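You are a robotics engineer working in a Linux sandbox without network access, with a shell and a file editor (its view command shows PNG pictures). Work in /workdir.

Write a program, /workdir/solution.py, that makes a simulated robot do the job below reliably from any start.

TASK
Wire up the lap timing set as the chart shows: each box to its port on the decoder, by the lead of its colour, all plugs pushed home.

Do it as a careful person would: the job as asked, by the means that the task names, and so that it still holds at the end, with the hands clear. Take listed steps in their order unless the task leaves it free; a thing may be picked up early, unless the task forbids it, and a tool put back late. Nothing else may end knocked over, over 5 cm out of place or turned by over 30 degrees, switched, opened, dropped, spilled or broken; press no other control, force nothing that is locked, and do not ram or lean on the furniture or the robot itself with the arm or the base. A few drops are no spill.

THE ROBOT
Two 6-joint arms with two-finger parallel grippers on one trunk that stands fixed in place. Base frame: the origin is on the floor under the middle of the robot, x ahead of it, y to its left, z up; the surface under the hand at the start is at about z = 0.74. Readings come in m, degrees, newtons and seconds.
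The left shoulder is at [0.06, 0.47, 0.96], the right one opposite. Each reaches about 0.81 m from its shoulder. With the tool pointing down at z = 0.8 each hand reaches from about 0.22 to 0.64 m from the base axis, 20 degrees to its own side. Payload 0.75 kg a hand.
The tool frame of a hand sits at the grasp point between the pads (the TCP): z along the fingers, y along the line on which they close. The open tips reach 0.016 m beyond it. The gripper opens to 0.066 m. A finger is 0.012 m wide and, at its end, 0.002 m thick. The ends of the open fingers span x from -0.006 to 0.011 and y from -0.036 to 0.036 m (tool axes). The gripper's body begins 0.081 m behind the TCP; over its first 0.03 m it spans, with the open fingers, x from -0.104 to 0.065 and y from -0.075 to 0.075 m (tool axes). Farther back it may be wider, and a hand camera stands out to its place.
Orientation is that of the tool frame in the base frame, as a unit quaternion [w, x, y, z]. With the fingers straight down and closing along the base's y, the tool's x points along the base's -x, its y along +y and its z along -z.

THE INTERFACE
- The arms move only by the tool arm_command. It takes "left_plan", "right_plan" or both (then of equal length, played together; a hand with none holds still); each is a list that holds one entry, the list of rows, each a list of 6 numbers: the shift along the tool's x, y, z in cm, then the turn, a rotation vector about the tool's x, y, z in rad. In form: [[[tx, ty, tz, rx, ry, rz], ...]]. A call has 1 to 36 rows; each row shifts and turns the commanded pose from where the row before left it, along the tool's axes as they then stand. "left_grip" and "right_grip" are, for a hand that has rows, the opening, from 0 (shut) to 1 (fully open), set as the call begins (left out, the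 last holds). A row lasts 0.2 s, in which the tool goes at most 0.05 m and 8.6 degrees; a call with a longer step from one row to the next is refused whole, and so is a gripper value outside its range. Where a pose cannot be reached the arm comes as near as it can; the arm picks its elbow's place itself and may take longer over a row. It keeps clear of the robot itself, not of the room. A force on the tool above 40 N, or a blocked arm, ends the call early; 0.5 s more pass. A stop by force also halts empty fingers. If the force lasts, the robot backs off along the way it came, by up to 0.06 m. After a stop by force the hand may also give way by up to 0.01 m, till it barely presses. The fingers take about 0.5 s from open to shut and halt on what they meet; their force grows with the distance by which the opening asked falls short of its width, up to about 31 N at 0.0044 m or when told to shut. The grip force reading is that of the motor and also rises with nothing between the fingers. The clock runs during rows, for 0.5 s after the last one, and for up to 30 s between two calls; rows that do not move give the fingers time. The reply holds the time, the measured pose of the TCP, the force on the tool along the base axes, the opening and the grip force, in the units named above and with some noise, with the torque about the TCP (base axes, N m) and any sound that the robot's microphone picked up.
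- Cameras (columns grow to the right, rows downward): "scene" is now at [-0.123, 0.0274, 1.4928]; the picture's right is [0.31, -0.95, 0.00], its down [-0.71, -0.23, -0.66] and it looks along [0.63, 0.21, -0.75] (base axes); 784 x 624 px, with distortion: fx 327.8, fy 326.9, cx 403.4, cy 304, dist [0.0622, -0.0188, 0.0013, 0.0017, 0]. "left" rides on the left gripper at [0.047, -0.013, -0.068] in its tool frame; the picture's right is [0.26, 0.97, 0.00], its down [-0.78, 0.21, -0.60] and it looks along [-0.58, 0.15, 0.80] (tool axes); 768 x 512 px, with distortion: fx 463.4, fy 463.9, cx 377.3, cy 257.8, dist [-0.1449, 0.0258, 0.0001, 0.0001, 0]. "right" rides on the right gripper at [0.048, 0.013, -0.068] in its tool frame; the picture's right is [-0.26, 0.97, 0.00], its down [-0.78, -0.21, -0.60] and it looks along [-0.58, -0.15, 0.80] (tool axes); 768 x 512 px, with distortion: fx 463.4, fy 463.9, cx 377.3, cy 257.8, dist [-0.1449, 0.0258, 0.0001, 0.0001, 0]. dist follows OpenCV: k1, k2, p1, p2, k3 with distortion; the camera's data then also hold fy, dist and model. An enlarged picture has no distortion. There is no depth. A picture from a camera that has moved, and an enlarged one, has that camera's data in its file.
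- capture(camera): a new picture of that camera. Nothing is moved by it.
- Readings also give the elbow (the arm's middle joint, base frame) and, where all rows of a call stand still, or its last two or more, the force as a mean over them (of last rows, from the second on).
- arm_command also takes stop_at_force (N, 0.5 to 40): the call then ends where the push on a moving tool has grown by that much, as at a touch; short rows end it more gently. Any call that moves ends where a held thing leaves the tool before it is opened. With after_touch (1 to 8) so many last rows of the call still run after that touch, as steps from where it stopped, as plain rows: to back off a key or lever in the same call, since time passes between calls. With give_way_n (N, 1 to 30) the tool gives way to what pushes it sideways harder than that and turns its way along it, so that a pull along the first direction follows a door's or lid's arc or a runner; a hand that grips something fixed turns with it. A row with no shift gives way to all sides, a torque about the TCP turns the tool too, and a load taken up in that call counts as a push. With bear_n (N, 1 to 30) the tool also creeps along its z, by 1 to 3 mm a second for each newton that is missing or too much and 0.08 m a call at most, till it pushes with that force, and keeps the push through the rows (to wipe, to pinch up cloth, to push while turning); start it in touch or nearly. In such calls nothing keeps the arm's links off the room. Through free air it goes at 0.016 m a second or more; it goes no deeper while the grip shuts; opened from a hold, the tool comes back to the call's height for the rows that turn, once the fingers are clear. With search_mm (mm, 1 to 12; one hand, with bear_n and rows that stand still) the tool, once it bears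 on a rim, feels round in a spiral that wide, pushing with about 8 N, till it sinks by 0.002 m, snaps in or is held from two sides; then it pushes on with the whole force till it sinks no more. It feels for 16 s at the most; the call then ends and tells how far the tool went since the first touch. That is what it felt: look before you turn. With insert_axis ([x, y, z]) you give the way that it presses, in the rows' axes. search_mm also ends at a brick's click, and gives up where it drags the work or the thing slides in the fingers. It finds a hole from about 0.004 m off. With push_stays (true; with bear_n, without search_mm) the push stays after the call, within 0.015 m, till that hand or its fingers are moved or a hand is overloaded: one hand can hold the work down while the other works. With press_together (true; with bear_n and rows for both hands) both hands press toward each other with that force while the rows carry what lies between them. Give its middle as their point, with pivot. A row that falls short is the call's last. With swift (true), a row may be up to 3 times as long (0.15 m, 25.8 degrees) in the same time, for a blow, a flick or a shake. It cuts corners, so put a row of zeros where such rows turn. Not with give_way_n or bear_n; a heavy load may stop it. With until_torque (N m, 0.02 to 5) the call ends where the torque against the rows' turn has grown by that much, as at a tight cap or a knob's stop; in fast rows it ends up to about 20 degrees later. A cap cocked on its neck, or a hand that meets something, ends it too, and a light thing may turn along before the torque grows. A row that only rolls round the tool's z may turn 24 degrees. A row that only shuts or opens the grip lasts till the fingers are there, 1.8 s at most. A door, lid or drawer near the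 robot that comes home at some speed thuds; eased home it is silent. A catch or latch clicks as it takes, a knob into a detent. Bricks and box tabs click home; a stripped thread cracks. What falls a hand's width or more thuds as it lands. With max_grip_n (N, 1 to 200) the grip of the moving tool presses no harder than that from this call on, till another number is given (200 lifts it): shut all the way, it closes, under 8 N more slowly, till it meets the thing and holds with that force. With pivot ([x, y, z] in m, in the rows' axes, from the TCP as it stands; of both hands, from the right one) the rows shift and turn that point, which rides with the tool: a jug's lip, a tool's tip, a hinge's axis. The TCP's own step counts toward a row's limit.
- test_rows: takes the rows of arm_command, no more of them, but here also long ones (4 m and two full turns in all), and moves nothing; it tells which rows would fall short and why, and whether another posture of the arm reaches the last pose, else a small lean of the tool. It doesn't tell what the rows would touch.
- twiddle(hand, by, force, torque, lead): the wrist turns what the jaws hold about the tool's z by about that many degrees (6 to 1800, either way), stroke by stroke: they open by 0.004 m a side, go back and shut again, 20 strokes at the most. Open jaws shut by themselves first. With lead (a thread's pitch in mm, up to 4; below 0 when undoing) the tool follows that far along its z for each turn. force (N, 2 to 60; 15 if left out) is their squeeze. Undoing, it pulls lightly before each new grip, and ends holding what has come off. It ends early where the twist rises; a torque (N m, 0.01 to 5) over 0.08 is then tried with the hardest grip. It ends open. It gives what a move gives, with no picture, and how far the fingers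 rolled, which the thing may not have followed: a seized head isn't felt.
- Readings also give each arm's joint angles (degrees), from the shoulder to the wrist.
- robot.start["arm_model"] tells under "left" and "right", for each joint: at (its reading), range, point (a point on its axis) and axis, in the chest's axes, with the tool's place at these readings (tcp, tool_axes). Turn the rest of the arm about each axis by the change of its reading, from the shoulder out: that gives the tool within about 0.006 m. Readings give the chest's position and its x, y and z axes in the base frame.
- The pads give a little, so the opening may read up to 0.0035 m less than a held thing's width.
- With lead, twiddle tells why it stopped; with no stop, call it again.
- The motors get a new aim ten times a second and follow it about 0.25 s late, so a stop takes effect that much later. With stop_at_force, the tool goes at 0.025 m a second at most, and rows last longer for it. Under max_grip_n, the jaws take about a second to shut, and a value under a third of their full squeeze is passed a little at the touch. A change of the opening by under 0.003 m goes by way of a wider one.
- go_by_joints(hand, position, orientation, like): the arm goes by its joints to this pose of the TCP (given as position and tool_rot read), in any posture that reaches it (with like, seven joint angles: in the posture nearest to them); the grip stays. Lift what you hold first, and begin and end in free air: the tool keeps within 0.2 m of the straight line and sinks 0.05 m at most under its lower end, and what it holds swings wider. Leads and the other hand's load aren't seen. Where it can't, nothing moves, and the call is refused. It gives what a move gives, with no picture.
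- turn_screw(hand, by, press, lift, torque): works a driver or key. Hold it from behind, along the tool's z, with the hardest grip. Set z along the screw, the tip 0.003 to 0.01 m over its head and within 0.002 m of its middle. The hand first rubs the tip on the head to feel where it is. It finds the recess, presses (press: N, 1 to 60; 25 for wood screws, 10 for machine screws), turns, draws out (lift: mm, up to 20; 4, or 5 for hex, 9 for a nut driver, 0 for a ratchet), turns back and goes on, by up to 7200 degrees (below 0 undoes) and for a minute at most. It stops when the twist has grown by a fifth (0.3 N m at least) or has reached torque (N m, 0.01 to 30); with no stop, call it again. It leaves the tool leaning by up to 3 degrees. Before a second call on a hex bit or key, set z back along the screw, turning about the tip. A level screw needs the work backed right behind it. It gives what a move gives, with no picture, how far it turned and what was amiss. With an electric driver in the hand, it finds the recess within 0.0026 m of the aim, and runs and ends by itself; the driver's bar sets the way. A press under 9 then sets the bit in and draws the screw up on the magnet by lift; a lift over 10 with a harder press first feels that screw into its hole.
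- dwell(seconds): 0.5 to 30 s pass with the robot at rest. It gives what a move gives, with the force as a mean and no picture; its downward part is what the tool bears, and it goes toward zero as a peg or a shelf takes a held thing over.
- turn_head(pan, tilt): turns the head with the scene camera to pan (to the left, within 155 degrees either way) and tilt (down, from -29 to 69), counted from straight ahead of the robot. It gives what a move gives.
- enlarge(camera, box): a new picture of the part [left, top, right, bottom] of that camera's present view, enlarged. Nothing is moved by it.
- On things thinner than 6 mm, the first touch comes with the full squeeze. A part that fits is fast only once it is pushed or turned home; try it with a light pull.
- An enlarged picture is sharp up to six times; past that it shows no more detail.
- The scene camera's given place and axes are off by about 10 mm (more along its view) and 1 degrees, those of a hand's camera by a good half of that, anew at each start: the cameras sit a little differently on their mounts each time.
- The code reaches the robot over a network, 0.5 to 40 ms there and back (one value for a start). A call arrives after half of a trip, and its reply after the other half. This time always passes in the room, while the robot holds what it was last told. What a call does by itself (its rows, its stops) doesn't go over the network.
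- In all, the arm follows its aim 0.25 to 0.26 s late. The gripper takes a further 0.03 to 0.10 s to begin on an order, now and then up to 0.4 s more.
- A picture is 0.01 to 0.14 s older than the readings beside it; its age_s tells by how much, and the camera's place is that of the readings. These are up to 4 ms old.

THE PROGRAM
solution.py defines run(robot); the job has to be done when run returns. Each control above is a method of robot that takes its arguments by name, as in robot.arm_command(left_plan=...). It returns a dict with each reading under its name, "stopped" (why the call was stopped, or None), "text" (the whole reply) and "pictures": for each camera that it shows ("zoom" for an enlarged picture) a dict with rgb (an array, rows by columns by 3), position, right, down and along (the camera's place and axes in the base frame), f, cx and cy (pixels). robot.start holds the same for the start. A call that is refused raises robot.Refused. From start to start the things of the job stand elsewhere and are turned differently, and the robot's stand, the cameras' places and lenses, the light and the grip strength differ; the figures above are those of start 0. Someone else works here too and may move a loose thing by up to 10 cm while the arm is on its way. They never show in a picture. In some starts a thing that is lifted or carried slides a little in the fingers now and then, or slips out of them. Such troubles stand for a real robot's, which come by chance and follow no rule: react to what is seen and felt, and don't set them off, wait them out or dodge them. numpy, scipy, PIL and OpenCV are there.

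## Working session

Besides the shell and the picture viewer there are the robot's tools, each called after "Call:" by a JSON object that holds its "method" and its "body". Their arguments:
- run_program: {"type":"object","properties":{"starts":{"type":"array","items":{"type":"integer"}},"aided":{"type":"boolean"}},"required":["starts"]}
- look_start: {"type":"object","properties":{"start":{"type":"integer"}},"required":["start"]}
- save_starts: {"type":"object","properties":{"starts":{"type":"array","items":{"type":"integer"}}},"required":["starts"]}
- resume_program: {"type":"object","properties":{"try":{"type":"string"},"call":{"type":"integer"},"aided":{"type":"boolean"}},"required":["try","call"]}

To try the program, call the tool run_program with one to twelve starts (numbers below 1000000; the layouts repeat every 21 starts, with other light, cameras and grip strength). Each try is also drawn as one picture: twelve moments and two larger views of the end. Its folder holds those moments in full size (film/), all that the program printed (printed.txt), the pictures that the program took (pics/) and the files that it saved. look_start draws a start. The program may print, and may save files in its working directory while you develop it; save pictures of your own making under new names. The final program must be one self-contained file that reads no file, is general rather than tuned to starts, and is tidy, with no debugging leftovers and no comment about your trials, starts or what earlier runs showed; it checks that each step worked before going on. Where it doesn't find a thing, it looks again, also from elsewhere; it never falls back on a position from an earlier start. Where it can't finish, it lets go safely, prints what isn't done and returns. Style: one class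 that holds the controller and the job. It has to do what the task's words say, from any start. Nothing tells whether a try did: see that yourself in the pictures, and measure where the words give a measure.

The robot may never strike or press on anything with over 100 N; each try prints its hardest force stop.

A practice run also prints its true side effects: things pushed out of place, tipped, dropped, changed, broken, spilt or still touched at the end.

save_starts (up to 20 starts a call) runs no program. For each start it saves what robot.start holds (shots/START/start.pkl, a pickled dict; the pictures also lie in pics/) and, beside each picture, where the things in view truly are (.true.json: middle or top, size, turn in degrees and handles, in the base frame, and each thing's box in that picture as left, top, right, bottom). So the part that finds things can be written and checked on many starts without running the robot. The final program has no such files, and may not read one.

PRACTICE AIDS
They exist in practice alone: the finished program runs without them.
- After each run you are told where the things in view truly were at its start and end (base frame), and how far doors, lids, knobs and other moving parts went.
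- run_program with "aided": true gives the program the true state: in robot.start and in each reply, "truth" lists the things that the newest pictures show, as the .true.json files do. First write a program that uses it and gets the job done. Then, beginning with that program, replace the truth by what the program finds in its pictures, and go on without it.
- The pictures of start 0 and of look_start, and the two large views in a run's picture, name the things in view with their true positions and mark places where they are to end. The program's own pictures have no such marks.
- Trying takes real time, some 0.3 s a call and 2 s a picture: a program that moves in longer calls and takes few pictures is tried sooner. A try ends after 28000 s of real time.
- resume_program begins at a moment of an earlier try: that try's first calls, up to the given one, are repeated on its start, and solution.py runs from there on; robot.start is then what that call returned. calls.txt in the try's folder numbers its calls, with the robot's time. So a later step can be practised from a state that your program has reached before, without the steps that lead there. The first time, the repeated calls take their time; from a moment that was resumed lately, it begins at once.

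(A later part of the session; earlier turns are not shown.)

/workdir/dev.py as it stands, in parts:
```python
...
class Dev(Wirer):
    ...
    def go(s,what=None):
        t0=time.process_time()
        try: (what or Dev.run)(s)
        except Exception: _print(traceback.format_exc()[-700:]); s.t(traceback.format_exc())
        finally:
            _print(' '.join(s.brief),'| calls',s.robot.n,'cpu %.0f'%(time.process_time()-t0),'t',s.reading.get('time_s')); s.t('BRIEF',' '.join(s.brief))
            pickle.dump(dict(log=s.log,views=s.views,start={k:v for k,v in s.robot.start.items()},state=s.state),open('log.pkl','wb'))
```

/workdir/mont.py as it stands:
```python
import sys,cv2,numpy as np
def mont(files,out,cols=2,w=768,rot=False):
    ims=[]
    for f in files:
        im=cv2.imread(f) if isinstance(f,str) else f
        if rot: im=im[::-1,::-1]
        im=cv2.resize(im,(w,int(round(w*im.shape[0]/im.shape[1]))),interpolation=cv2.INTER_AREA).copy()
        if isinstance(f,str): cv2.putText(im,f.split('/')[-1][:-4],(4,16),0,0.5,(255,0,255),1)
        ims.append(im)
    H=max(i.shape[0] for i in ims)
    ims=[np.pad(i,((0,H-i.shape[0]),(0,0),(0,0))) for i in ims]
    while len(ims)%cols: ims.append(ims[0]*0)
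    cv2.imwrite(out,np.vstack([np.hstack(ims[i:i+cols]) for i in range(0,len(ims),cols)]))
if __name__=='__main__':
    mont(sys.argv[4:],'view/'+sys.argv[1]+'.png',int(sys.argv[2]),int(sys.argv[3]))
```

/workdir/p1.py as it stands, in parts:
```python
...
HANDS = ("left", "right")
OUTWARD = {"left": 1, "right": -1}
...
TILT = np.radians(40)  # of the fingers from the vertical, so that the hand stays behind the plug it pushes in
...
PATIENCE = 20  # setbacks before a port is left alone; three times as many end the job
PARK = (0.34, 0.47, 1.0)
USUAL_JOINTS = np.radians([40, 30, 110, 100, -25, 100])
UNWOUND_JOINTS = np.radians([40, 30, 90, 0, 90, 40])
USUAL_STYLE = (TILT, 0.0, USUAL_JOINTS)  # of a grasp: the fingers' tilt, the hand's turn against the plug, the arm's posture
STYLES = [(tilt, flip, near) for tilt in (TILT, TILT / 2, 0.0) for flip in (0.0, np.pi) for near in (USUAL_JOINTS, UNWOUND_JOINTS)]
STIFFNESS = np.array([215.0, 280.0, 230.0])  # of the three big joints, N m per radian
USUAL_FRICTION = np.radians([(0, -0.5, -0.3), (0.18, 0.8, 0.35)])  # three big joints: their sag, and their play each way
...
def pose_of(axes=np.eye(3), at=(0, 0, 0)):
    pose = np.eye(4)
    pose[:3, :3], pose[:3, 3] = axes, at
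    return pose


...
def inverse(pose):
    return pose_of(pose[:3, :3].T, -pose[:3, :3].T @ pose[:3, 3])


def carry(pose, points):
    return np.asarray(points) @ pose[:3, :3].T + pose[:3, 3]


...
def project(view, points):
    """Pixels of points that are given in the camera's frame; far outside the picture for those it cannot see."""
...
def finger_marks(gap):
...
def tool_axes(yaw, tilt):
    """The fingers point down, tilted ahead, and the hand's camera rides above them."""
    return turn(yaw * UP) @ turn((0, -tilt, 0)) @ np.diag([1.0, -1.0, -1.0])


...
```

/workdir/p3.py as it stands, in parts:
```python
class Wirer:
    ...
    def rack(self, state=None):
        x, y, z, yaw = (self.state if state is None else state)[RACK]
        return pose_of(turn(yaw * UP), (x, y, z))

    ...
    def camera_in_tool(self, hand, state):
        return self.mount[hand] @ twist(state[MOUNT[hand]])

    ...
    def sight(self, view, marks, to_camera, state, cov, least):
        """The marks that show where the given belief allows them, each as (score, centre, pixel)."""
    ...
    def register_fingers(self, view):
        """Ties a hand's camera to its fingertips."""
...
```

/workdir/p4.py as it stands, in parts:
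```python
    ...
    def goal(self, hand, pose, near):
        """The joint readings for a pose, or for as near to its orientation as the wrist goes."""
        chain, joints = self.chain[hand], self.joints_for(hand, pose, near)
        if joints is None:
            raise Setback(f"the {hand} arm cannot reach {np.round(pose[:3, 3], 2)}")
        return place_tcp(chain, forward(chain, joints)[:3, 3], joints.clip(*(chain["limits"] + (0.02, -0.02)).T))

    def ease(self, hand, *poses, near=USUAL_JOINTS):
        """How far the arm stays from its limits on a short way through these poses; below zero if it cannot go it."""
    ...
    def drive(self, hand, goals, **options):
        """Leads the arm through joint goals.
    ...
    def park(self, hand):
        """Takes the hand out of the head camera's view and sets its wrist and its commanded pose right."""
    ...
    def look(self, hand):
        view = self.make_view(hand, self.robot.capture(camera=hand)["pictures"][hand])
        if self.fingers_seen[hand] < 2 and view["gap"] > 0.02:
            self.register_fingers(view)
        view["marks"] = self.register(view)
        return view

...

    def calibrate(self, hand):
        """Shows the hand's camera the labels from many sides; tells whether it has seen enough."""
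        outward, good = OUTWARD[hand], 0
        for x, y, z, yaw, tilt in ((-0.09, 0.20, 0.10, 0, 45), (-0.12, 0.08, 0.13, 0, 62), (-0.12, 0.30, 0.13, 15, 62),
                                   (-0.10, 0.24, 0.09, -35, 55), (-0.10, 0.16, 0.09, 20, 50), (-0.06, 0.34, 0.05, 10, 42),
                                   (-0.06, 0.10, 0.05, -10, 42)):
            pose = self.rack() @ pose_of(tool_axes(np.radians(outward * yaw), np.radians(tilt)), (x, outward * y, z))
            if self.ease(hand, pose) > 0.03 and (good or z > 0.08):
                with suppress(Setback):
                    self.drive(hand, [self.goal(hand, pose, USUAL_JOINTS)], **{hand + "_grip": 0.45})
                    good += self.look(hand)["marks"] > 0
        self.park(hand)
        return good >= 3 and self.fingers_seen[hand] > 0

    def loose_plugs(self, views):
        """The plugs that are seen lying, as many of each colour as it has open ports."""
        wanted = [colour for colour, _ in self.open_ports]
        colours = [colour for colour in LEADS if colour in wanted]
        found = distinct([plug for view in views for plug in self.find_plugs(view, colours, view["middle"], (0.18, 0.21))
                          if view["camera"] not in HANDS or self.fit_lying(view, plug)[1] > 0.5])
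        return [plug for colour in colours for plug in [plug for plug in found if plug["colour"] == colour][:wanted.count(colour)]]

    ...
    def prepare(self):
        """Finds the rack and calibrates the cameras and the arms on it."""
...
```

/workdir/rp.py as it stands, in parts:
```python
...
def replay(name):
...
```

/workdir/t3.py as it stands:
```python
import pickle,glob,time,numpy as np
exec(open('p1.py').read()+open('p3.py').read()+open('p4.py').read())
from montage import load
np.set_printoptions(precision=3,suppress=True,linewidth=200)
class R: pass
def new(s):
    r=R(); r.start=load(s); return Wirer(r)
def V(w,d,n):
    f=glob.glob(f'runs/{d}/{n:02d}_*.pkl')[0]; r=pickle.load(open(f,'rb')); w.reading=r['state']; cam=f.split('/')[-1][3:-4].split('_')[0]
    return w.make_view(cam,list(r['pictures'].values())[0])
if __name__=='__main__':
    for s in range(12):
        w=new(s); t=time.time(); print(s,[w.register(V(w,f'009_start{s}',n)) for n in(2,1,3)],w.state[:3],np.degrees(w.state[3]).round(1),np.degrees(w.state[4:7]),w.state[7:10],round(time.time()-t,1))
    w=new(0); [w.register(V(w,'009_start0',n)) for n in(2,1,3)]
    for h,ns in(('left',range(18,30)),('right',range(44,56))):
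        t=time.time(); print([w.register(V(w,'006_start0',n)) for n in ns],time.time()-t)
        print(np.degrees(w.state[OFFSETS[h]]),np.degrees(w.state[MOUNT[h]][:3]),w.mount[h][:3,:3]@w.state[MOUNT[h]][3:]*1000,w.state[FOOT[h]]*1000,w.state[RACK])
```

```bash
cd /workdir && cat dev.py rp.py devsol.py vv.py; ls runs | tail -30
```

```text
"""Development wrapper: logs calls, keeps views, prints short traces."""
import pickle, time, traceback
import numpy as np, cv2
SRC=''.join(open('/workdir/'+f).read() for f in('p1.py','p3.py','p4.py'))
exec(compile(SRC,'core','exec'))
np.set_printoptions(precision=1,suppress=True,linewidth=200)
_print=print
class Spy:
    def __init__(s,r,log,start=None): s.r=r; s.start=start or r.start; s.Refused=r.Refused; s.n=0; s.log=log; s.truth=None
    def __getattr__(s,name):
        def f(**kw):
            try: rep=getattr(s.r,name)(**kw)
            except s.Refused as e:
                s.n+=1; s.log.append(dict(n=s.n,call=name,kw=kw,rep={'text':'REFUSED '+str(e)})); s.owner.t('REFUSED',name,e); s.owner.events.append('refused'); raise
            s.n+=1
            if rep.get('truth'): s.truth=rep['truth']
            s.log.append(dict(n=s.n,call=name,kw=kw,rep={k:v for k,v in rep.items() if k!='pictures'}))
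            return rep
        return f
class Dev(Wirer):
    def __init__(s,robot,resume=None):
        s.log=[]; s.lines=open('trace.txt','w'); s.views=[]; s.brief=[]; s.events=[]
        snap=pickle.load(open('/workdir/runs/%s/snap%03d.pkl'%resume,'rb')) if resume else None
        super().__init__(Spy(robot,s.log,snap and snap['start'])); s.robot.owner=s
        if snap:
            s.__dict__.update(snap['dict']); s.robot.n=resume[1]; s.resumed=True
        global print
        print=lambda *a,**k:(s.t('PRINT',*a),None if 'file' in k or ' end: ' in str(a[0]) else _print(*a),s.events.append(str(a[0]).split(': ')[-1][:38].replace('the ','').replace(' ','_')))
    def t(s,*a): _print(s.robot.n,*a,file=s.lines,flush=True)
    def snap(s):
        d={k:v for k,v in s.__dict__.items() if k not in('robot','log','lines','views','overview','words','details','brief','events','head')}
        d['head']={k:v for k,v in s.head.items() if k not in('paint','grey')}
        d['reading']={k:v for k,v in s.reading.items() if k!='pictures'}
        pickle.dump(dict(dict=d,start={k:v for k,v in s.robot.start.items() if k!='pictures'}),open('snap%03d.pkl'%s.robot.n,'wb'))
    def survey(s):
        s.snap(); super().survey()
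    def make_view(s,camera,picture):
        v=super().make_view(camera,picture)
        s.views.append(dict(n=s.robot.n,camera=camera,meta={k:x for k,x in picture.items() if k!='rgb'},reading={k:x for k,x in s.reading.items() if k not in('pictures','truth')},state=s.state.copy(),cov=s.cov.copy(),held=s.held,open=list(s.open_ports),truth=s.robot.truth,mount=dict(s.mount)))
        cv2.imwrite(f'v{s.robot.n:03d}.jpg',picture['rgb'][...,::-1],[1,96]); return v
    def look(s,hand):
        v=super().look(hand); s.t('  look marks',v['marks']); return v
    def send(s,hand,rows,**o):
        r=super().send(hand,rows,**o)
        if r: s.t('    TROUBLE',r); s.events.append('stop')
        if s.reading.get('heard'): s.t('    heard',s.reading['heard'])
        if 'pop' in s.reading.get('heard',''): s.events.append('POP')
        return r
    def drive(s,hand,goals,**o):
        q0=s.joints(hand); fr=s.friction[hand].copy()
        try: super().drive(hand,goals,**o)
        finally:
            q=s.joints(hand); ch=s.chain[hand]; A,B=forward(ch,q),forward(ch,goals[-1])
            s.log[-1].update(hand=hand,q0=q0,goals=goals,q=q,aim=s.aim[hand].copy(),fr=fr)
            s.t('    drive',hand[0],np.round(B[:3,3]*1000).astype(int),'err',(A-B)[:3,3]*1000,'rot %.1f'%np.degrees(np.linalg.norm(untwist(inverse(B)@A)[:3])),'q',np.round(np.degrees(q)).astype(int),'dq',np.degrees(q-goals[-1])[3:],'F',s.reading[hand+'_wrist_force'],s.reading['stopped'] or '')
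    def spot_plug(s,view,plug,reach):
        p=super().spot_plug(view,plug,reach); s.t('  spot',p['pose'][:3,3]*1000,'yaw %.0f pitch %.0f'%(np.degrees(yaw_of(p['pose'])),np.degrees(np.arcsin(p['pose'][2,0]))),s.true(p['colour'],p['pose'])); return p
    def true(s,c,pose):
        T=[t for t in s.robot.truth or [] if t['name']==c+' plug']
        if not T: return ''
        cen=carry(pose,((LEADS[c]['pin'][0]-.01)/2,0,0)); t=min(T,key=lambda t:np.linalg.norm(cen-t['centre']))
        return 'TRUTH err %s yaw %.0f tilt %s'%((cen-t['centre'])*1000,(t['yaw']+270)%360-180,t.get('tilt'))
    def measure_held(s,hand,colour):
        b=s.held; r=super().measure_held(hand,colour); d=untwist(inverse(b)@s.held)
        s.t('  held',bool(r[0]),np.round(r[1][[0,-1]]*1000) if len(r[1]) else '',np.degrees(d[1:3]),d[3:]*1000,'tilt %.0f pitch %.0f'%(np.degrees(tilt_of(s.held)),np.degrees(pitch_of(s.tool(hand)@s.held))),'gap',s.reading[hand+'_finger_gap'],s.true(colour,s.tool(hand)@s.held))
        if s.caught: s.events.append('hook')
        return r
    def choose_order(s):
        o=super().choose_order(); s.t('ORDER',''.join(c[0] for c in o),' '.join('%s%s:%.1f'%(p[0][0],p[1][0],s.hazard(o[0],g['pose'],p)) for g,p in s.pairs if p[0]!=o[0] and s.hazard(o[0],g['pose'],p)>0)); return o
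    def withdraw(s,*a):
        r=super().withdraw(*a)
        if not r: s.t('  STUCK'); s.events.append('stuck')
        return r
    def grip(s,hand,gap):
        g=super().grip(hand,gap); s.t('  grip',gap,g); return g
    def press(s,hand,port,roll,place,force):
        tip=super().press(hand,port,roll,place,force)
        s.t('      press',np.array(place)*1000,force,'->',tip*1000,'F',s.reading[hand+'_wrist_force']); return tip
    def feel(s,hand,port,roll,height):
        r=super().feel(hand,port,roll,height); s.t('  FEEL h',height*1000,'roll %.0f'%np.degrees(roll),r and round(r*1000,1))
        if r is None: s.events.append('nocatch')
        return r
    def push_home(s,hand,port,roll,touch):
        ok=super().push_home(hand,port,roll,touch); s.t('  PUSH',ok,s.tip(hand,port)*1000)
        if not ok: s.events.append('miss')
        return ok
    def lift(s,hand,colour,places,height):
        r=super().lift(hand,colour,places,height)
        if len(places)>1: s.t('  COVERED',np.round(places[[0,-1]]*1000),r); s.events.append('across' if r else 'along')
        return r
    def shortfall(s,hand,port):
        g=super().shortfall(hand,port); s.t('  SHORTFALL',port,hand,g and round(g*1000,1)); s.gaps.append('-' if g is None else '%.1f'%(g*1000)); return g
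    def reseat(s,*a): s.brief.append('RESEAT'); super().reseat(*a)
    def retrieve(s,port,views):
        s.brief.append(f'{s.robot.n}:TUG{port[0][0]}{port[1][0]}'); s.t('TUG',port); super().retrieve(port,views)
    def choose_pull(s,*a):
        r=super().choose_pull(*a); s.t('  PULL',r[0],r[2][:3,3]*1000,r[2][:3,2],r[3][:3,3]*1000); return r
    def scout(s): s.brief.append('SCOUT'); s.t('SCOUT'); return super().scout()
    def inspect(s):
        s.snap(); s.t('INSPECT'); s.gaps=[]; s.events=[]; n=s.robot.n; super().inspect(); s.brief.append(f"{n}:gaps[{' '.join(s.gaps)}]{''.join('+'+e for e in s.events)}")
    def loose_plugs(s,views):
        P=super().loose_plugs(views); s.t('SURVEY',[v['marks'] for v in views],' '.join('%s(%d,%d,%d|%.1f)'%(p['colour'][0],*(p['pose'][:2,3]*1000),np.degrees(yaw_of(p['pose'])),p['score']) for p in sorted(P,key=lambda p:-p['pose'][1,3]))); return P
    def choose_mover(s,plug,port):
        r=super().choose_mover(plug,port); s.t('MOVER',r[0],np.degrees(r[1][:2]),np.degrees(r[1][2])); return r
    def choose_spot(s,pose,port,holds):
        r=super().choose_spot(pose,port,holds); s.t('  SPOT',r[0][:2,3]*1000,round(np.degrees(yaw_of(r[0])))); return r
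    def work(s,plug,port,hand):
        s.events=[]; n=s.robot.n; s.t('JOB',port,hand,plug['pose'][:2,3]*1000,round(np.degrees(yaw_of(plug['pose']))))
        super().work(plug,port,hand); s.brief.append(f"{n}:{port[0][0]}{port[1][0]}{(hand or 'shift')[0].upper()}{'!' if hand and port in s.open_ports else ''}{''.join('+'+e for e in s.events)}")
        if s.robot.n>s.limit: raise RuntimeError('too many calls')
    limit=900; resumed=False
    def prepare(s):
        if s.resumed: return
        super().prepare(); s.t('RACK',s.state[:3]*1000,np.degrees(s.state[3]),s.fingers_seen,[np.degrees(s.state[OFFSETS[h]]) for h in HANDS])
        if s.events: s.brief.append('prep+'+'+'.join(s.events))
    def go(s,what=None):
        t0=time.process_time()
        try: (what or Dev.run)(s)
        except Exception: _print(traceback.format_exc()[-700:]); s.t(traceback.format_exc())
        finally:
            _print(' '.join(s.brief),'| calls',s.robot.n,'cpu %.0f'%(time.process_time()-t0),'t',s.reading.get('time_s')); s.t('BRIEF',' '.join(s.brief))
            pickle.dump(dict(log=s.log,views=s.views,start={k:v for k,v in s.robot.start.items()},state=s.state),open('log.pkl','wb'))
# replay helper: w,V=replay('10_0'); v=V(n) sets state as it was before view n
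from t3 import *
np.set_printoptions(precision=2,suppress=True,linewidth=200)
def replay(name):
    r_,s_=name.split('_'); d=f'runs/{int(r_):03d}_start{s_}'; D=pickle.load(open(d+'/log.pkl','rb')); r=R(); r.start=D['start']; w=Wirer(r); w.D=D
    w.views={v['n']:v for v in D['views']}
    def V(n,reg=False):
        m=w.views[n]; w.reading=m['reading']; w.state=m['state'].copy(); w.cov=m['cov'].copy(); w.held=m['held']; w.open_ports=list(m['open']); w.truth=m['truth']; w.mount=dict(m.get('mount',w.mount))
        v=w.make_view(m['camera'],dict(m['meta'],rgb=np.ascontiguousarray(cv2.imread(f'{d}/v{n:03d}.jpg')[...,::-1])))
        if reg: v['marks']=w.register(v)
        return v
    return w,V
import sys; sys.path.insert(0,'/workdir')
import dev
def run(robot): dev.Dev(robot).go()
# python3 vv.py run cols width n n n ...  -> view/a.png ; a "run:n" item switches run
import sys,cv2,glob,numpy as np
from mont import mont
run,cols,w=sys.argv[1],int(sys.argv[2]),int(sys.argv[3]); ims=[]
for a in sys.argv[4:]:
    if ':' in a: run,a=a.split(':')
    r,s=run.split('_'); im=cv2.imread(f'runs/{int(r):03d}_start{s}/v{int(a):03d}.jpg'); im=((im/255.)**.8*255).astype(np.uint8)
    cv2.putText(im,f'{run}:{a}',(5,28),0,1,(255,0,255),2); ims.append(im)
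mont(ims,'view/a.png',cols,w)
018_start3
018_start4
018_start5
018_start6
018_start7
018_start8
018_start9
019_start4
020_start10
020_start11
020_start12
020_start4
020_start5
020_start8
021_start10
022_start10
023_start10
024_start21
024_start22
024_start23
025_start13
025_start14
025_start15
025_start16
025_start17
025_start18
025_start19
025_start20
025_start24
025_start27
```

```bash
cd /workdir && cat > k23.py <<'E'
import sys
from rp import *
for name in sys.argv[1:]:
    w,V=replay(name); out={'left':[], 'right':[]}
    for n,m in sorted(w.views.items()):
        if m['camera'] not in HANDS or abs(m['reading'][m['camera']+'_finger_gap']-0.0297)>0.002 or n>90: continue
        v=V(n); hand=m['camera']
        tc=lambda st: inverse(w.camera_in_tool(hand,st))
        f=w.sight(v,finger_marks(v['gap']),tc,w.state,w.cov+np.diag(SPREAD**2)*0.01,0.0)
        out[hand].append('%d:'%n+'/'.join('%.2f'%e[0] for e in f))
    for h in HANDS: print(name,h[0],' '.join(out[h]))
E
python3 k23.py 25_13 25_14 25_15 25_16 25_17 25_18 25_19 25_20 25_24 25_27 20_4 20_5 20_8 20_10 20_11 20_12
```

```text
25_13 l 13:0.80/0.96 15:0.52/0.55 17:0.65 19:0.63/0.99 21:0.98/0.65 23:0.97/0.81 25:0.80/0.99 29:0.96/0.99 31: 33:0.63 35:0.97 37:0.98/0.69 39:0.95/0.69 41:0.83/0.99
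25_13 r 45:0.98/0.99 47: 49: 51:0.96 53:0.92/0.99 55:0.95/0.91 57:0.98/0.95
25_14 l 13:0.99/0.98 15: 17:0.60/0.74 19:0.98 21:0.99 23:0.98/0.84 25:0.86/0.99
25_14 r 29:0.98/0.99 31: 33: 35:0.99 37:0.93/0.94 39:0.98/0.92
25_15 l 13:0.93/0.95 15:0.55 17:0.87/0.80 19:0.74/0.95 21:0.99/0.57 23:0.98/0.89 25:0.74/0.98
25_15 r 29:0.97/0.97 31:0.71 33: 35:0.87/0.88 37:0.94/0.99 39:0.93/0.94 41:0.98/0.98
25_16 l 13:0.95/0.99 15: 17:0.66 19:0.99 21:0.98/0.87 23:0.97/0.99
25_16 r 27:0.97/0.95 29:0.67 31: 33:0.60/0.99 35:0.65 37:0.95
25_17 l 13:0.82/0.72 15:0.66 17:0.89/0.74 19:0.99/0.61 21:0.92/0.73 23:0.82/0.99 27:0.95/0.95 29:0.54 31:0.85/0.72 33:0.99/0.56 35:0.97/0.81 37:0.84/0.99
25_17 r 41:0.98/0.86 43:0.77 45: 47:0.64/0.96 49:0.78/0.68 51:0.98 60:0.99/0.98
25_18 l 13:0.96/0.99 15: 17:0.75/0.74 19:0.99/0.62 21:0.98/0.82 23:0.82/0.99
25_18 r 27:0.99/0.97 29:0.69 31: 33:0.98/0.72 35:0.88/0.99 37:0.92/0.92 39:0.99/0.96
25_19 l 13:0.82/0.92 15:0.60/0.55 17:0.63 19:0.94/0.82 21:0.97/0.85 23:0.89/0.99
25_19 r 27:0.92/0.80 29:0.65/0.57 31:0.81/0.64 33:0.66/0.98 35:0.64/0.64 37:0.98/0.77 41:0.98/0.94 43:0.66 45: 47:0.69/0.99 49:0.71 51:0.98/0.89
25_20 l 13:0.86/0.98 15: 17:0.80/0.73 19:0.99/0.60 21:0.96/0.80 23:0.80/0.99
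25_20 r 27:0.92/0.99 29:0.73 31:0.75 33:0.80/0.99 35:0.84/0.85 37:0.99/0.96
25_24 l 13:0.99/0.97 15:0.61 17:0.70 19:0.88/0.93 21:0.99/0.97 23:0.99/0.92 25:0.99/0.99
25_24 r 29:0.97/0.99 31: 33: 35:0.97 37:0.94/0.99 39:0.97/0.92 41:0.99/0.98
25_27 l 13:0.85/0.97 15:0.53/0.59 17:0.74/0.88 19:0.63/0.96 21:0.98 23:0.88/0.63 25:0.69/0.97 29:0.90/0.96 31: 33:0.72/0.77 35:0.96 37:0.98/0.58 39:0.96/0.80 41:0.78/0.99
25_27 r 45:0.98/0.78 47:0.78 49:0.67 51:0.61/0.97 53:0.73 55:0.98/0.72 59:0.98/0.95 61:0.76 63: 65:0.60/0.98 67:0.86/0.82 69:0.98
20_4 l 13:0.98/0.97 15:0.53 17:0.73/0.63 19:0.99/0.99 21:0.99/0.99 23:0.99/0.98 25:0.99/0.99
20_4 r 29:0.98/0.97 31:0.73 33:0.74 35:0.92/0.99 37:0.97/0.96 39:0.99/0.98
20_5 l 13:0.98/0.99 15:0.58 17:0.74 19:0.99/0.90 21:0.99/0.95 23:0.99/0.99
20_5 r 27:0.99/0.98 29:0.68 31: 33:0.98 35:0.75/0.99 37:0.80/0.85 39:0.99/0.87
20_8 l 13:0.99/0.98 15: 17:0.66/0.77 19:0.99/0.82 21:0.96/0.76 23:0.85/0.99
20_8 r 27:0.96/0.84 29: 31: 33:0.88/0.99 35:0.93/0.88 37:0.98/0.97
20_10 l 13:0.86/0.90 15: 17:0.78/0.77 19:0.70/0.97 21:0.99/0.58 23:0.98/0.84 25:0.90/0.99
20_10 r 29:0.98/0.97 31:0.69 33: 35:0.98 37:0.83/0.98 39:0.79/0.81 41:0.98/0.93
20_11 l 13:0.88/0.97 15: 17:0.79 19:0.99/0.67 21:0.99/0.95 23:0.86/0.99
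20_11 r 27:0.97/0.97 29:0.70 31:0.75 33:0.88/0.94 35:0.93/0.99 37:0.96/0.95 39:0.98/0.99
20_12 l 13:0.99/0.99 15: 17:0.72/0.85 19:0.92/0.99 21:0.99/0.88 23:0.99/0.90 25:0.97/0.99
20_12 r 29:0.99/0.95 31:0.73 33: 35:0.74/0.98 37:0.97/0.95 39:0.99/0.96 67:0.99/0.85
```

```bash
cd /workdir && python3 vv.py 25_27 3 520 13 21 29 45 55 59
```

```text
(no output)
```

View /workdir/view/a.png

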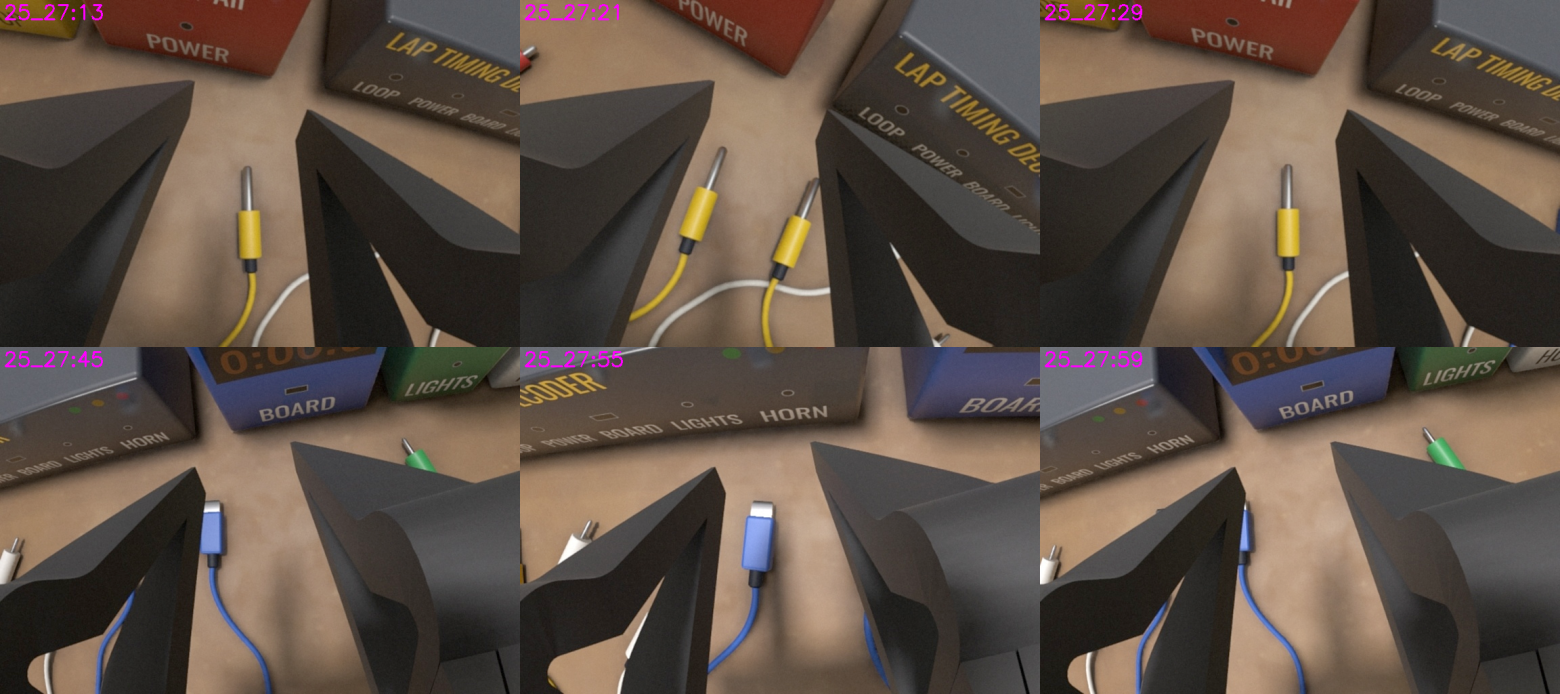

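```bash
cd /workdir && python3 - <<'E'
s=open('p4.py').read()
old=s[s.index('    def calibrate(self, hand):'):s.index('    def loose_plugs(self, views):')]
new='''    def calibrate(self, hand):
        """Shows the hand's camera the labels from many sides, then its fingertips against the bare table as long as it
        has not made them out. Tells whether it has seen enough."""
        outward, good = OUTWARD[hand], 0
        bare = ((-0.14, y, 0.12, 0, 40) for y in (0.18, 0.26, 0.34, 0.42, 0.5) if self.fingers_seen[hand] < 2)
        for x, y, z, yaw, tilt in chain_of(LABEL_VIEWS, bare):
            pose = self.rack() @ pose_of(tool_axes(np.radians(outward * yaw), np.radians(tilt)), (x, outward * y, z))
            if self.ease(hand, pose) > 0.03 and (good or z > 0.08):
                with suppress(Setback):
                    self.drive(hand, [self.goal(hand, pose, USUAL_JOINTS)], **{hand + "_grip": 0.45})
                    good += self.look(hand)["marks"] > 0
        self.park(hand)
        return good >= 3 and self.fingers_seen[hand] > 0

'''
open('p4.py','w').write(s.replace(old,new))
s=open('p1.py').read()
s=s.replace('''PARK = (0.34, 0.47, 1.0)
''','''PARK = (0.34, 0.47, 1.0)
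LABEL_VIEWS = (  # the left tool's place in the rack's frame, its yaw and its tilt (degrees)
    (-0.09, 0.20, 0.10, 0, 45), (-0.12, 0.08, 0.13, 0, 62), (-0.12, 0.30, 0.13, 15, 62), (-0.10, 0.24, 0.09, -35, 55),
    (-0.10, 0.16, 0.09, 20, 50), (-0.06, 0.34, 0.05, 10, 42), (-0.06, 0.10, 0.05, -10, 42),
)
''')
open('p1.py','w').write(s)
E
cat > k24.py <<'E'
from rp import *
for name in '25_13 25_14 25_17 25_19 25_27'.split():
    w,V=replay(name); V(min(n for n,m in w.views.items() if m['camera']=='right')); w.state=w.D['state']
    print(name,w.state[:3],[[round(w.ease(h,w.rack()@pose_of(tool_axes(0,TILT),(-.14,OUTWARD[h]*y,.12))),2) for y in (.18,.26,.34,.42,.5)] for h in HANDS])
E
python3 k24.py
cat > devsol2.py <<'E'
import sys; sys.path.insert(0,'/workdir')
import dev
def run(robot):
    def only(s):
        s.prepare(); s.brief.append(str(s.fingers_seen))
    dev.Dev(robot).go(only)
E
cp devsol2.py solution.py
```

```text
25_13 [0.48 0.05 0.79] [[np.float64(0.82), np.float64(0.6), np.float64(0.45), np.float64(0.03), np.float64(0.44)], [np.float64(0.82), np.float64(0.9), np.float64(0.67), np.float64(0.49), np.float64(0.2)]]
25_14 [0.53 0.05 0.79] [[np.float64(0.91), np.float64(0.7), np.float64(0.44), np.float64(0.01), np.float64(0.34)], [np.float64(0.78), np.float64(0.87), np.float64(0.68), np.float64(0.41), np.float64(0.11)]]
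25_17 [0.48 0.   0.78] [[np.float64(0.86), np.float64(0.71), np.float64(0.51), np.float64(0.38), np.float64(0.24)], [np.float64(0.88), np.float64(0.72), np.float64(0.52), np.float64(0.32), np.float64(0.28)]]
25_19 [ 0.48 -0.    0.78] [[np.float64(0.78), np.float64(0.7), np.float64(0.5), np.float64(0.31), np.float64(0.27)], [np.float64(0.88), np.float64(0.71), np.float64(0.51), np.float64(0.38), np.float64(0.26)]]
25_27 [0.53 0.05 0.79] [[np.float64(0.88), np.float64(0.65), np.float64(0.37), np.float64(-0.07), np.float64(0.4)], [np.float64(0.77), np.float64(0.86), np.float64(0.74), np.float64(0.46), np.float64(0.16)]]
```

```bash
cd /workdir && python3 - <<'E'
s=open('p4.py').read()
s=s.replace('''bare = ((-0.14, y, 0.12, 0, 40) for y in (0.18, 0.26, 0.34, 0.42, 0.5) if self.fingers_seen[hand] < 2)''','''bare = ((x, y, 0.12, 0, 40) for x in (-0.14, -0.17) for y in (0.16, 0.23, 0.30) if self.fingers_seen[hand] < 2)''')
open('p4.py','w').write(s)
E
grep -n "bare" p4.py
```

```text
172:        """Shows the hand's camera the labels from many sides, then its fingertips against the bare table as long as it
175:        bare = ((x, y, 0.12, 0, 40) for x in (-0.14, -0.17) for y in (0.16, 0.23, 0.30) if self.fingers_seen[hand] < 2)
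176:        for x, y, z, yaw, tilt in chain_of(LABEL_VIEWS, bare):
```

Call:
{"method": "run_program", "body": {"starts": [13,17,19,27]}}

```text
start 13: the program ran to its end; ended at 73 s after 47 calls; force stops 0; side effects: none; picture: runs/026_start13/film.png
truly, at the start (base frame, m): yellow lead middle [0.256, 0.196, 0.745]; yellow plug middle [0.385, 0.2, 0.747], turned -103.0 degrees; yellow plug middle [0.365, 0.139, 0.747], turned -102.0 degrees; red lead middle [0.299, 0.274, 0.743]; red plug middle [0.402, 0.327, 0.747], turned -79.0 degrees; red plug middle [0.414, 0.265, 0.747], turned -79.0 degrees; blue lead middle [0.31, -0.03, 0.743]; blue plug middle [0.423, -0.056, 0.746], turned -118.0 degrees; blue plug middle [0.391, -0.112, 0.746], turned -119.0 degrees; green lead middle [0.308, -0.362, 0.743]; green plug middle [0.38, -0.268, 0.747], turned -53.0 degrees; green plug middle [0.419, -0.319, 0.747], turned -53.0 degrees; white lead middle [0.285, 0.069, 0.745]; white plug middle [0.401, 0.097, 0.747], turned -88.0 degrees; white plug middle [0.398, 0.035, 0.747], turned -94.0 degrees
truly, at the end (base frame, m): yellow lead middle [0.256, 0.196, 0.745]; yellow plug middle [0.385, 0.2, 0.747], turned -103.0 degrees; yellow plug middle [0.365, 0.139, 0.747], turned -102.0 degrees; red lead middle [0.299, 0.274, 0.743]; red plug middle [0.402, 0.327, 0.747], turned -79.0 degrees; red plug middle [0.414, 0.265, 0.747], turned -79.0 degrees; blue lead middle [0.31, -0.03, 0.743]; blue plug middle [0.423, -0.056, 0.746], turned -118.0 degrees; blue plug middle [0.391, -0.112, 0.746], turned -119.0 degrees; green lead middle [0.308, -0.362, 0.743]; green plug middle [0.38, -0.268, 0.747], turned -53.0 degrees; green plug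 middle [0.419, -0.319, 0.747], turned -53.0 degrees; white lead middle [0.285, 0.069, 0.745]; white plug middle [0.401, 0.097, 0.747], turned -88.0 degrees; white plug middle [0.398, 0.035, 0.747], turned -94.0 degrees
{'left': 2, 'right': 2} | calls 47 cpu 9 t 72.6

start 17: the program ran to its end; ended at 64 s after 47 calls; force stops 0; side effects: none; picture: runs/026_start17/film.png
truly, at the start (base frame, m): yellow lead middle [0.31, 0.124, 0.743]; yellow plug middle [0.406, 0.205, 0.747], turned -65.0 degrees; yellow plug middle [0.434, 0.148, 0.747], turned -65.0 degrees; red lead middle [0.307, 0.38, 0.743]; red plug middle [0.423, 0.373, 0.747], turned -109.0 degrees; red plug middle [0.402, 0.313, 0.747], turned -109.0 degrees; blue lead middle [0.272, -0.206, 0.743]; blue plug middle [0.337, -0.112, 0.746], turned -52.0 degrees; blue plug middle [0.378, -0.16, 0.746], turned -52.0 degrees; green lead middle [0.331, -0.327, 0.744]; green plug middle [0.45, -0.286, 0.747], turned -80.0 degrees; green plug middle [0.436, -0.328, 0.747], turned -74.0 degrees; white lead middle [0.271, 0.053, 0.744]; white plug middle [0.385, 0.087, 0.747], turned -89.0 degrees; white plug middle [0.386, 0.023, 0.747], turned -89.0 degrees; wiring chart middle [0.784, 0.0, 0.933], turned -90.0 degrees
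truly, at the end (base frame, m): yellow lead middle [0.31, 0.124, 0.743]; yellow plug middle [0.406, 0.205, 0.747], turned -65.0 degrees; yellow plug middle [0.434, 0.148, 0.747], turned -65.0 degrees; red lead middle [0.307, 0.38, 0.743]; red plug middle [0.423, 0.373, 0.747], turned -109.0 degrees; red plug middle [0.402, 0.313, 0.747], turned -109.0 degrees; blue lead middle [0.272, -0.206, 0.743]; blue plug middle [0.337, -0.112, 0.746], turned -52.0 degrees; blue plug middle [0.378, -0.16, 0.746], turned -52.0 degrees; green lead middle [0.331, -0.327, 0.744]; green plug middle [0.45, -0.286, 0.747], turned -80.0 degrees; green plug middle [0.436, -0.328, 0.747], turned -74.0 degrees; white lead middle [0.271, 0.053, 0.744]; white plug middle [0.385, 0.087, 0.747], turned -89.0 degrees; white plug middle [0.386, 0.023, 0.747], turned -89.0 degrees
{'left': 2, 'right': 2} | calls 47 cpu 9 t 64.3

start 19: the program ran to its end; ended at 61 s after 43 calls; force stops 0; side effects: none; picture: runs/026_start19/film.png
truly, at the start (base frame, m): yellow lead middle [0.297, 0.111, 0.744]; yellow plug middle [0.405, 0.176, 0.747], turned -73.0 degrees; yellow plug middle [0.424, 0.115, 0.747], turned -74.0 degrees; red lead middle [0.317, 0.294, 0.743]; red plug middle [0.433, 0.285, 0.747], turned -110.0 degrees; red plug middle [0.41, 0.226, 0.747], turned -110.0 degrees; blue lead middle [0.264, -0.228, 0.743]; blue plug middle [0.347, -0.148, 0.746], turned -60.0 degrees; blue plug middle [0.378, -0.203, 0.746], turned -68.0 degrees; green lead middle [0.283, -0.369, 0.743]; green plug middle [0.393, -0.322, 0.747], turned -84.0 degrees; green plug middle [0.399, -0.388, 0.747], turned -86.0 degrees; white lead middle [0.284, -0.015, 0.743];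 white plug middle [0.395, 0.026, 0.747], turned -86.0 degrees; white plug middle [0.4, -0.038, 0.747], turned -86.0 degrees
truly, at the end (base frame, m): yellow lead middle [0.297, 0.111, 0.744]; yellow plug middle [0.405, 0.176, 0.747], turned -73.0 degrees; yellow plug middle [0.424, 0.115, 0.747], turned -74.0 degrees; red lead middle [0.317, 0.294, 0.743]; red plug middle [0.433, 0.285, 0.747], turned -110.0 degrees; red plug middle [0.41, 0.226, 0.747], turned -110.0 degrees; blue lead middle [0.264, -0.228, 0.743]; blue plug middle [0.347, -0.148, 0.746], turned -60.0 degrees; blue plug middle [0.378, -0.203, 0.746], turned -68.0 degrees; green lead middle [0.283, -0.369, 0.743]; green plug middle [0.393, -0.322, 0.747], turned -84.0 degrees; green plug middle [0.399, -0.388, 0.747], turned -86.0 degrees; white lead middle [0.284, -0.015, 0.743]; white plug middle [0.395, 0.026, 0.747], turned -86.0 degrees; white plug middle [0.4, -0.038, 0.747], turned -86.0 degrees
{'left': 2, 'right': 2} | calls 43 cpu 8 t 60.5

start 27: the program ran to its end; ended at 74 s after 55 calls; force stops 0; side effects: none; picture: runs/026_start27/film.png
truly, at the start (base frame, m): yellow lead middle [0.313, 0.174, 0.744]; yellow plug middle [0.427, 0.225, 0.747], turned -79.0 degrees; yellow plug middle [0.442, 0.166, 0.747], turned -84.0 degrees; red lead middle [0.314, 0.389, 0.743]; red plug middle [0.43, 0.384, 0.747], turned -108.0 degrees; red plug middle [0.41, 0.324, 0.747], turned -108.0 degrees; blue lead middle [0.347, -0.046, 0.743]; blue plug middle [0.461, -0.027, 0.746], turned -96.0 degrees; blue plug middle [0.454, -0.09, 0.746], turned -96.0 degrees; green lead middle [0.356, -0.253, 0.743]; green plug middle [0.453, -0.185, 0.747], turned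 -70.0 degrees; green plug middle [0.475, -0.245, 0.747], turned -70.0 degrees; white lead middle [0.336, 0.136, 0.743]; white plug middle [0.455, 0.103, 0.747], turned -121.0 degrees; white plug middle [0.406, 0.044, 0.747], turned -122.0 degrees
truly, at the end (base frame, m): yellow lead middle [0.313, 0.174, 0.744]; yellow plug middle [0.427, 0.225, 0.747], turned -79.0 degrees; yellow plug middle [0.442, 0.166, 0.747], turned -84.0 degrees; red lead middle [0.314, 0.389, 0.743]; red plug middle [0.43, 0.384, 0.747], turned -108.0 degrees; red plug middle [0.41, 0.324, 0.747], turned -108.0 degrees; blue lead middle [0.347, -0.046, 0.743]; blue plug middle [0.461, -0.027, 0.746], turned -96.0 degrees; blue plug middle [0.454, -0.09, 0.746], turned -96.0 degrees; green lead middle [0.356, -0.253, 0.743]; green plug middle [0.453, -0.185, 0.747], turned -70.0 degrees; green plug middle [0.475, -0.245, 0.747], turned -70.0 degrees; white lead middle [0.336, 0.136, 0.743]; white plug middle [0.455, 0.103, 0.747], turned -121.0 degrees; white plug middle [0.406, 0.044, 0.747], turned -122.0 degrees
{'left': 1, 'right': 2} | calls 55 cpu 10 t 74.0
```

```bash
cd /workdir && python3 k23.py 26_13 26_17 26_19 26_27; python3 vv.py 26_27 3 520 27 29 31 33 35 37
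```

```text
26_13 l 13:0.83/0.95 15:0.54 17:0.66 19:0.65/0.98 21:0.98/0.68 23:0.93/0.69 25:0.82/0.99 27:0.96/0.99 29:0.96/0.97
26_13 r 33:0.98/0.99 35:0.63 37: 39:0.95/0.85 41:0.80/0.99 43:0.92/0.89 45:0.98/0.94
26_17 l 13:0.82/0.73 15:0.66 17:0.90/0.75 19:0.98/0.63 21:0.89/0.71 23:0.81/0.99 25:0.99/0.97 27:0.99/0.94
26_17 r 31:0.98/0.81 33:0.84 35:0.80/0.50 37:0.66/0.90 39:0.81/0.60 41:0.98/0.69 43:0.99/0.99 45:0.98/1.00
26_19 l 13:0.79/0.92 15:0.60/0.55 17:0.63 19:0.95/0.79 21:0.97/0.82 23:0.88/0.99 25:0.81/0.83 27:0.98/0.92
26_19 r 31:0.95/0.87 33:0.67 35: 37:0.62/0.98 39: 41:0.98/0.93
26_27 l 13:0.86/0.97 15: 17:0.73/0.75 19:0.95 21:0.98/0.60 23:0.92/0.74 25:0.74/0.98 27:0.93/0.97 29:0.99/0.94 31:0.95/0.99 33:0.93/0.93 35:0.98/0.93 37:0.94/0.99
26_27 r 41:0.98/0.82 43:0.79 45:0.66 47:0.59/0.97 49:0.88/0.84 51:0.99/0.86 53:0.92/0.99
```

View /workdir/view/a.png

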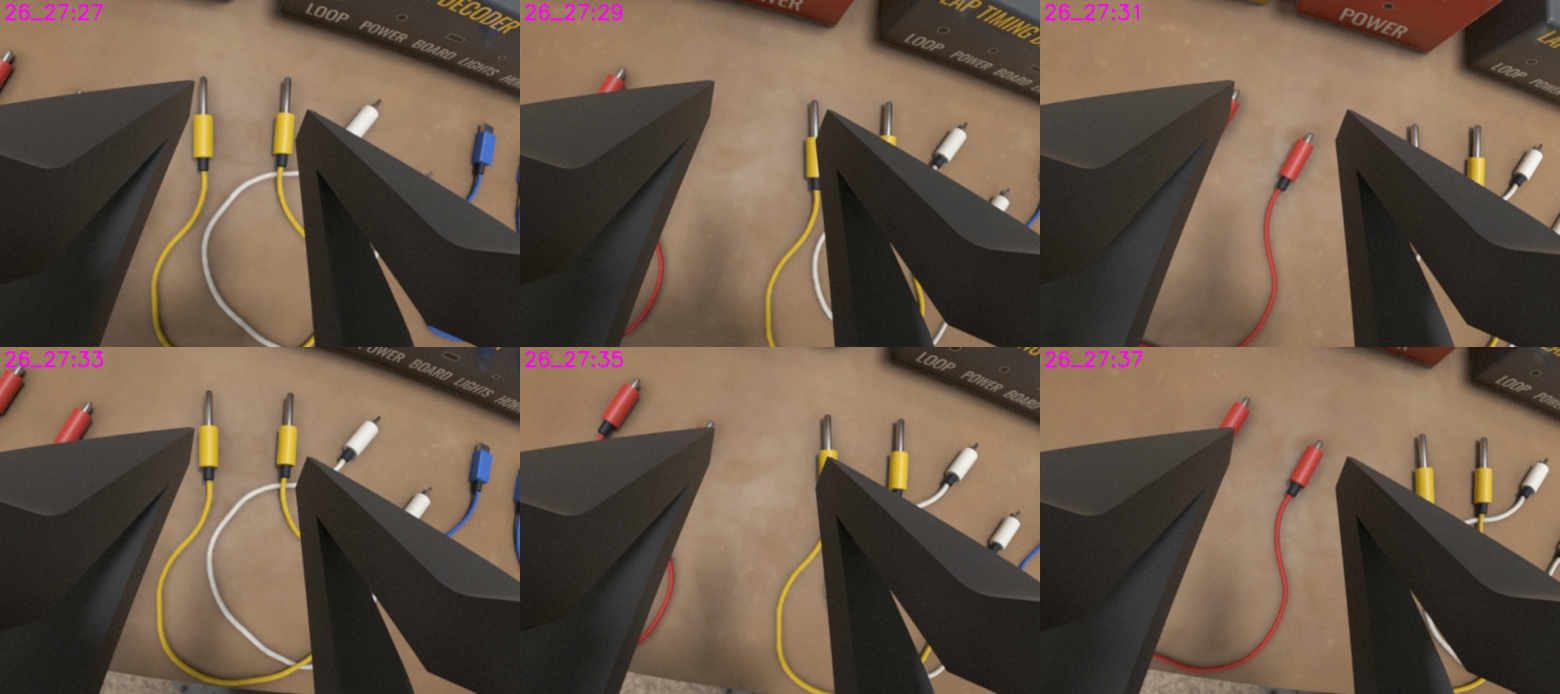

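```bash
cd /workdir && cat > k25.py <<'E'
import sys
from rp import *
for name in sys.argv[1:]:
    w,V=replay(name)
    for n,m in sorted(w.views.items()):
        if m['camera'] not in HANDS or abs(m['reading'][m['camera']+'_finger_gap']-0.0297)>0.002 or n>90: continue
        v=V(n); hand=m['camera']
        tc=lambda st: inverse(w.camera_in_tool(hand,st))
        f=w.sight(v,finger_marks(v['gap']),tc,w.state,w.cov+np.diag(SPREAD**2)*0.01,0.0)
        if len(f)<2 or min(e[0] for e in f)<0.8: continue
        inn=[e[2]-project(v,carry(tc(w.state),e[1])) for e in f]
        fin=[e[2]-project(v,carry(tc(w.D['state']),e[1])) for e in f]
        s0=w.fingers_seen[hand]; w.register_fingers(v)
        print(name,hand[0],n,'gap',v['gap'],'/'.join('%.2f'%e[0] for e in f),'px',*[e[2] for e in f],'inn',*inn,'final',*fin,w.fingers_seen[hand]-s0)
E
python3 k25.py 26_27 26_19 26_17
```

```text
26_27 l 13 gap 0.03 0.86/0.97 px [286.48 126.74] [453.78 162.55] inn [-23.85 -34.22] [ -3.07 -33.75] final [ 2.09 -0.05] [ 1.07 -2.6 ] 1
26_27 l 27 gap 0.03 0.93/0.97 px [286.4  119.71] [452.77 161.96] inn [ 1.82 -7.07] [ 0.11 -3.1 ] final [ 2.01 -7.08] [ 0.06 -3.19] 0
26_27 l 29 gap 0.03 0.99/0.94 px [286.87 119.85] [453.41 162.44] inn [ 2.3  -6.97] [ 0.81 -2.63] final [ 2.47 -6.94] [ 0.7  -2.71] 0
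26_27 l 31 gap 0.03 0.95/0.99 px [287.19 119.97] [453.02 162.35] inn [ 2.61 -6.87] [ 0.43 -2.74] final [ 2.79 -6.82] [ 0.31 -2.8 ] 0
26_27 l 33 gap 0.03 0.93/0.93 px [286.04 119.72] [453.5  162.48] inn [ 1.53 -7.09] [ 0.77 -2.63] final [ 1.64 -7.07] [ 0.79 -2.67] 0
26_27 l 35 gap 0.03 0.98/0.93 px [287.31 119.13] [452.69 162.94] inn [ 2.82 -7.69] [-0.03 -2.17] final [ 2.91 -7.66] [-0.02 -2.21] 0
26_27 l 37 gap 0.03 0.94/0.99 px [286.93 120.25] [452.98 162.32] inn [ 2.43 -6.59] [ 0.27 -2.79] final [ 2.54 -6.54] [ 0.27 -2.82] 0
26_27 r 41 gap 0.03 0.98/0.82 px [287.67 177.98] [430.8  144.51] inn [ -7.34 -16.57] [ -9.14 -15.37] final [-0.1  -0.22] [1.47 1.38] 0
26_27 r 49 gap 0.03 0.88/0.84 px [288.46 181.85] [429.65 141.33] inn [-4.42 -3.56] [ -2.63 -10.73] final [0.69 3.65] [ 0.31 -1.8 ] 0
26_27 r 51 gap 0.03 0.99/0.86 px [287.8  177.84] [429.85 143.33] inn [-1.34 -5.55] [ 1.24 -6.14] final [ 0.04 -0.36] [0.52 0.21] 1
26_27 r 53 gap 0.03 0.92/0.99 px [287.88 178.52] [428.08 140.13] inn [-0.09  0.35] [-1.75 -3.68] final [0.11 0.32] [-1.25 -2.99] 1
26_19 l 21 gap 0.03 0.97/0.82 px [320.93 149.12] [456.6  190.79] inn [ 9.04 -2.34] [6.81 5.81] final [ 0.97 -1.59] [-1.62  5.81] 0
26_19 l 23 gap 0.03 0.88/0.99 px [319.62 152.35] [458.04 184.52] inn [11.28  3.  ] [9.89 1.3 ] final [-0.34  1.64] [-0.18 -0.46] 1
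26_19 l 25 gap 0.03 0.81/0.83 px [320.4  147.96] [458.57 186.1 ] inn [ 0.78 -3.6 ] [0.45 0.96] final [ 0.44 -2.74] [0.35 1.12] 0
26_19 l 27 gap 0.03 0.98/0.92 px [320.98 148.62] [458.06 185.21] inn [ 1.33 -2.97] [-0.01  0.03] final [ 1.02 -2.09] [-0.16  0.23] 1
26_19 r 31 gap 0.03 0.95/0.87 px [309.06 174.15] [444.4  140.37] inn [ 14.52 -15.78] [  5.35 -14.72] final [-0.81  0.95] [ 0.34 -0.29] 1
26_19 r 41 gap 0.03 0.98/0.93 px [309.63 173.02] [443.78 140.  ] inn [-0.4  -0.55] [-0.53 -1.01] final [-0.24 -0.18] [-0.27 -0.66] 1
26_17 l 23 gap 0.03 0.81/0.99 px [334.1  141.02] [483.37 172.25] inn [4.89 4.58] [ 4.39 -2.02] final [-2.32  7.37] [-0.45  0.06] 0
26_17 l 25 gap 0.03 0.99/0.97 px [336.72 133.16] [483.44 171.92] inn [ 9.33 -4.98] [ 6.33 -3.76] final [ 0.3  -0.48] [-0.38 -0.28] 1
26_17 l 27 gap 0.03 0.99/0.94 px [337.18 133.15] [483.16 172.12] inn [ 0.98 -0.56] [-1.01  0.06] final [ 0.76 -0.5 ] [-0.66 -0.08] 1
26_17 r 31 gap 0.03 0.98/0.81 px [286.33 164.23] [435.79 126.04] inn [ -7.3  -26.56] [ -2.76 -29.34] final [0.01 0.91] [2.13 1.34] 0
26_17 r 43 gap 0.03 0.99/0.99 px [286.51 163.59] [434.02 123.66] inn [-2.64 -3.04] [-0.09 -6.86] final [0.19 0.28] [ 0.36 -1.04] 1
26_17 r 45 gap 0.03 0.98/1.00 px [286.52 163.76] [433.78 123.87] inn [0.14 0.58] [ 0.14 -1.19] final [0.2  0.45] [ 0.12 -0.83] 1
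```

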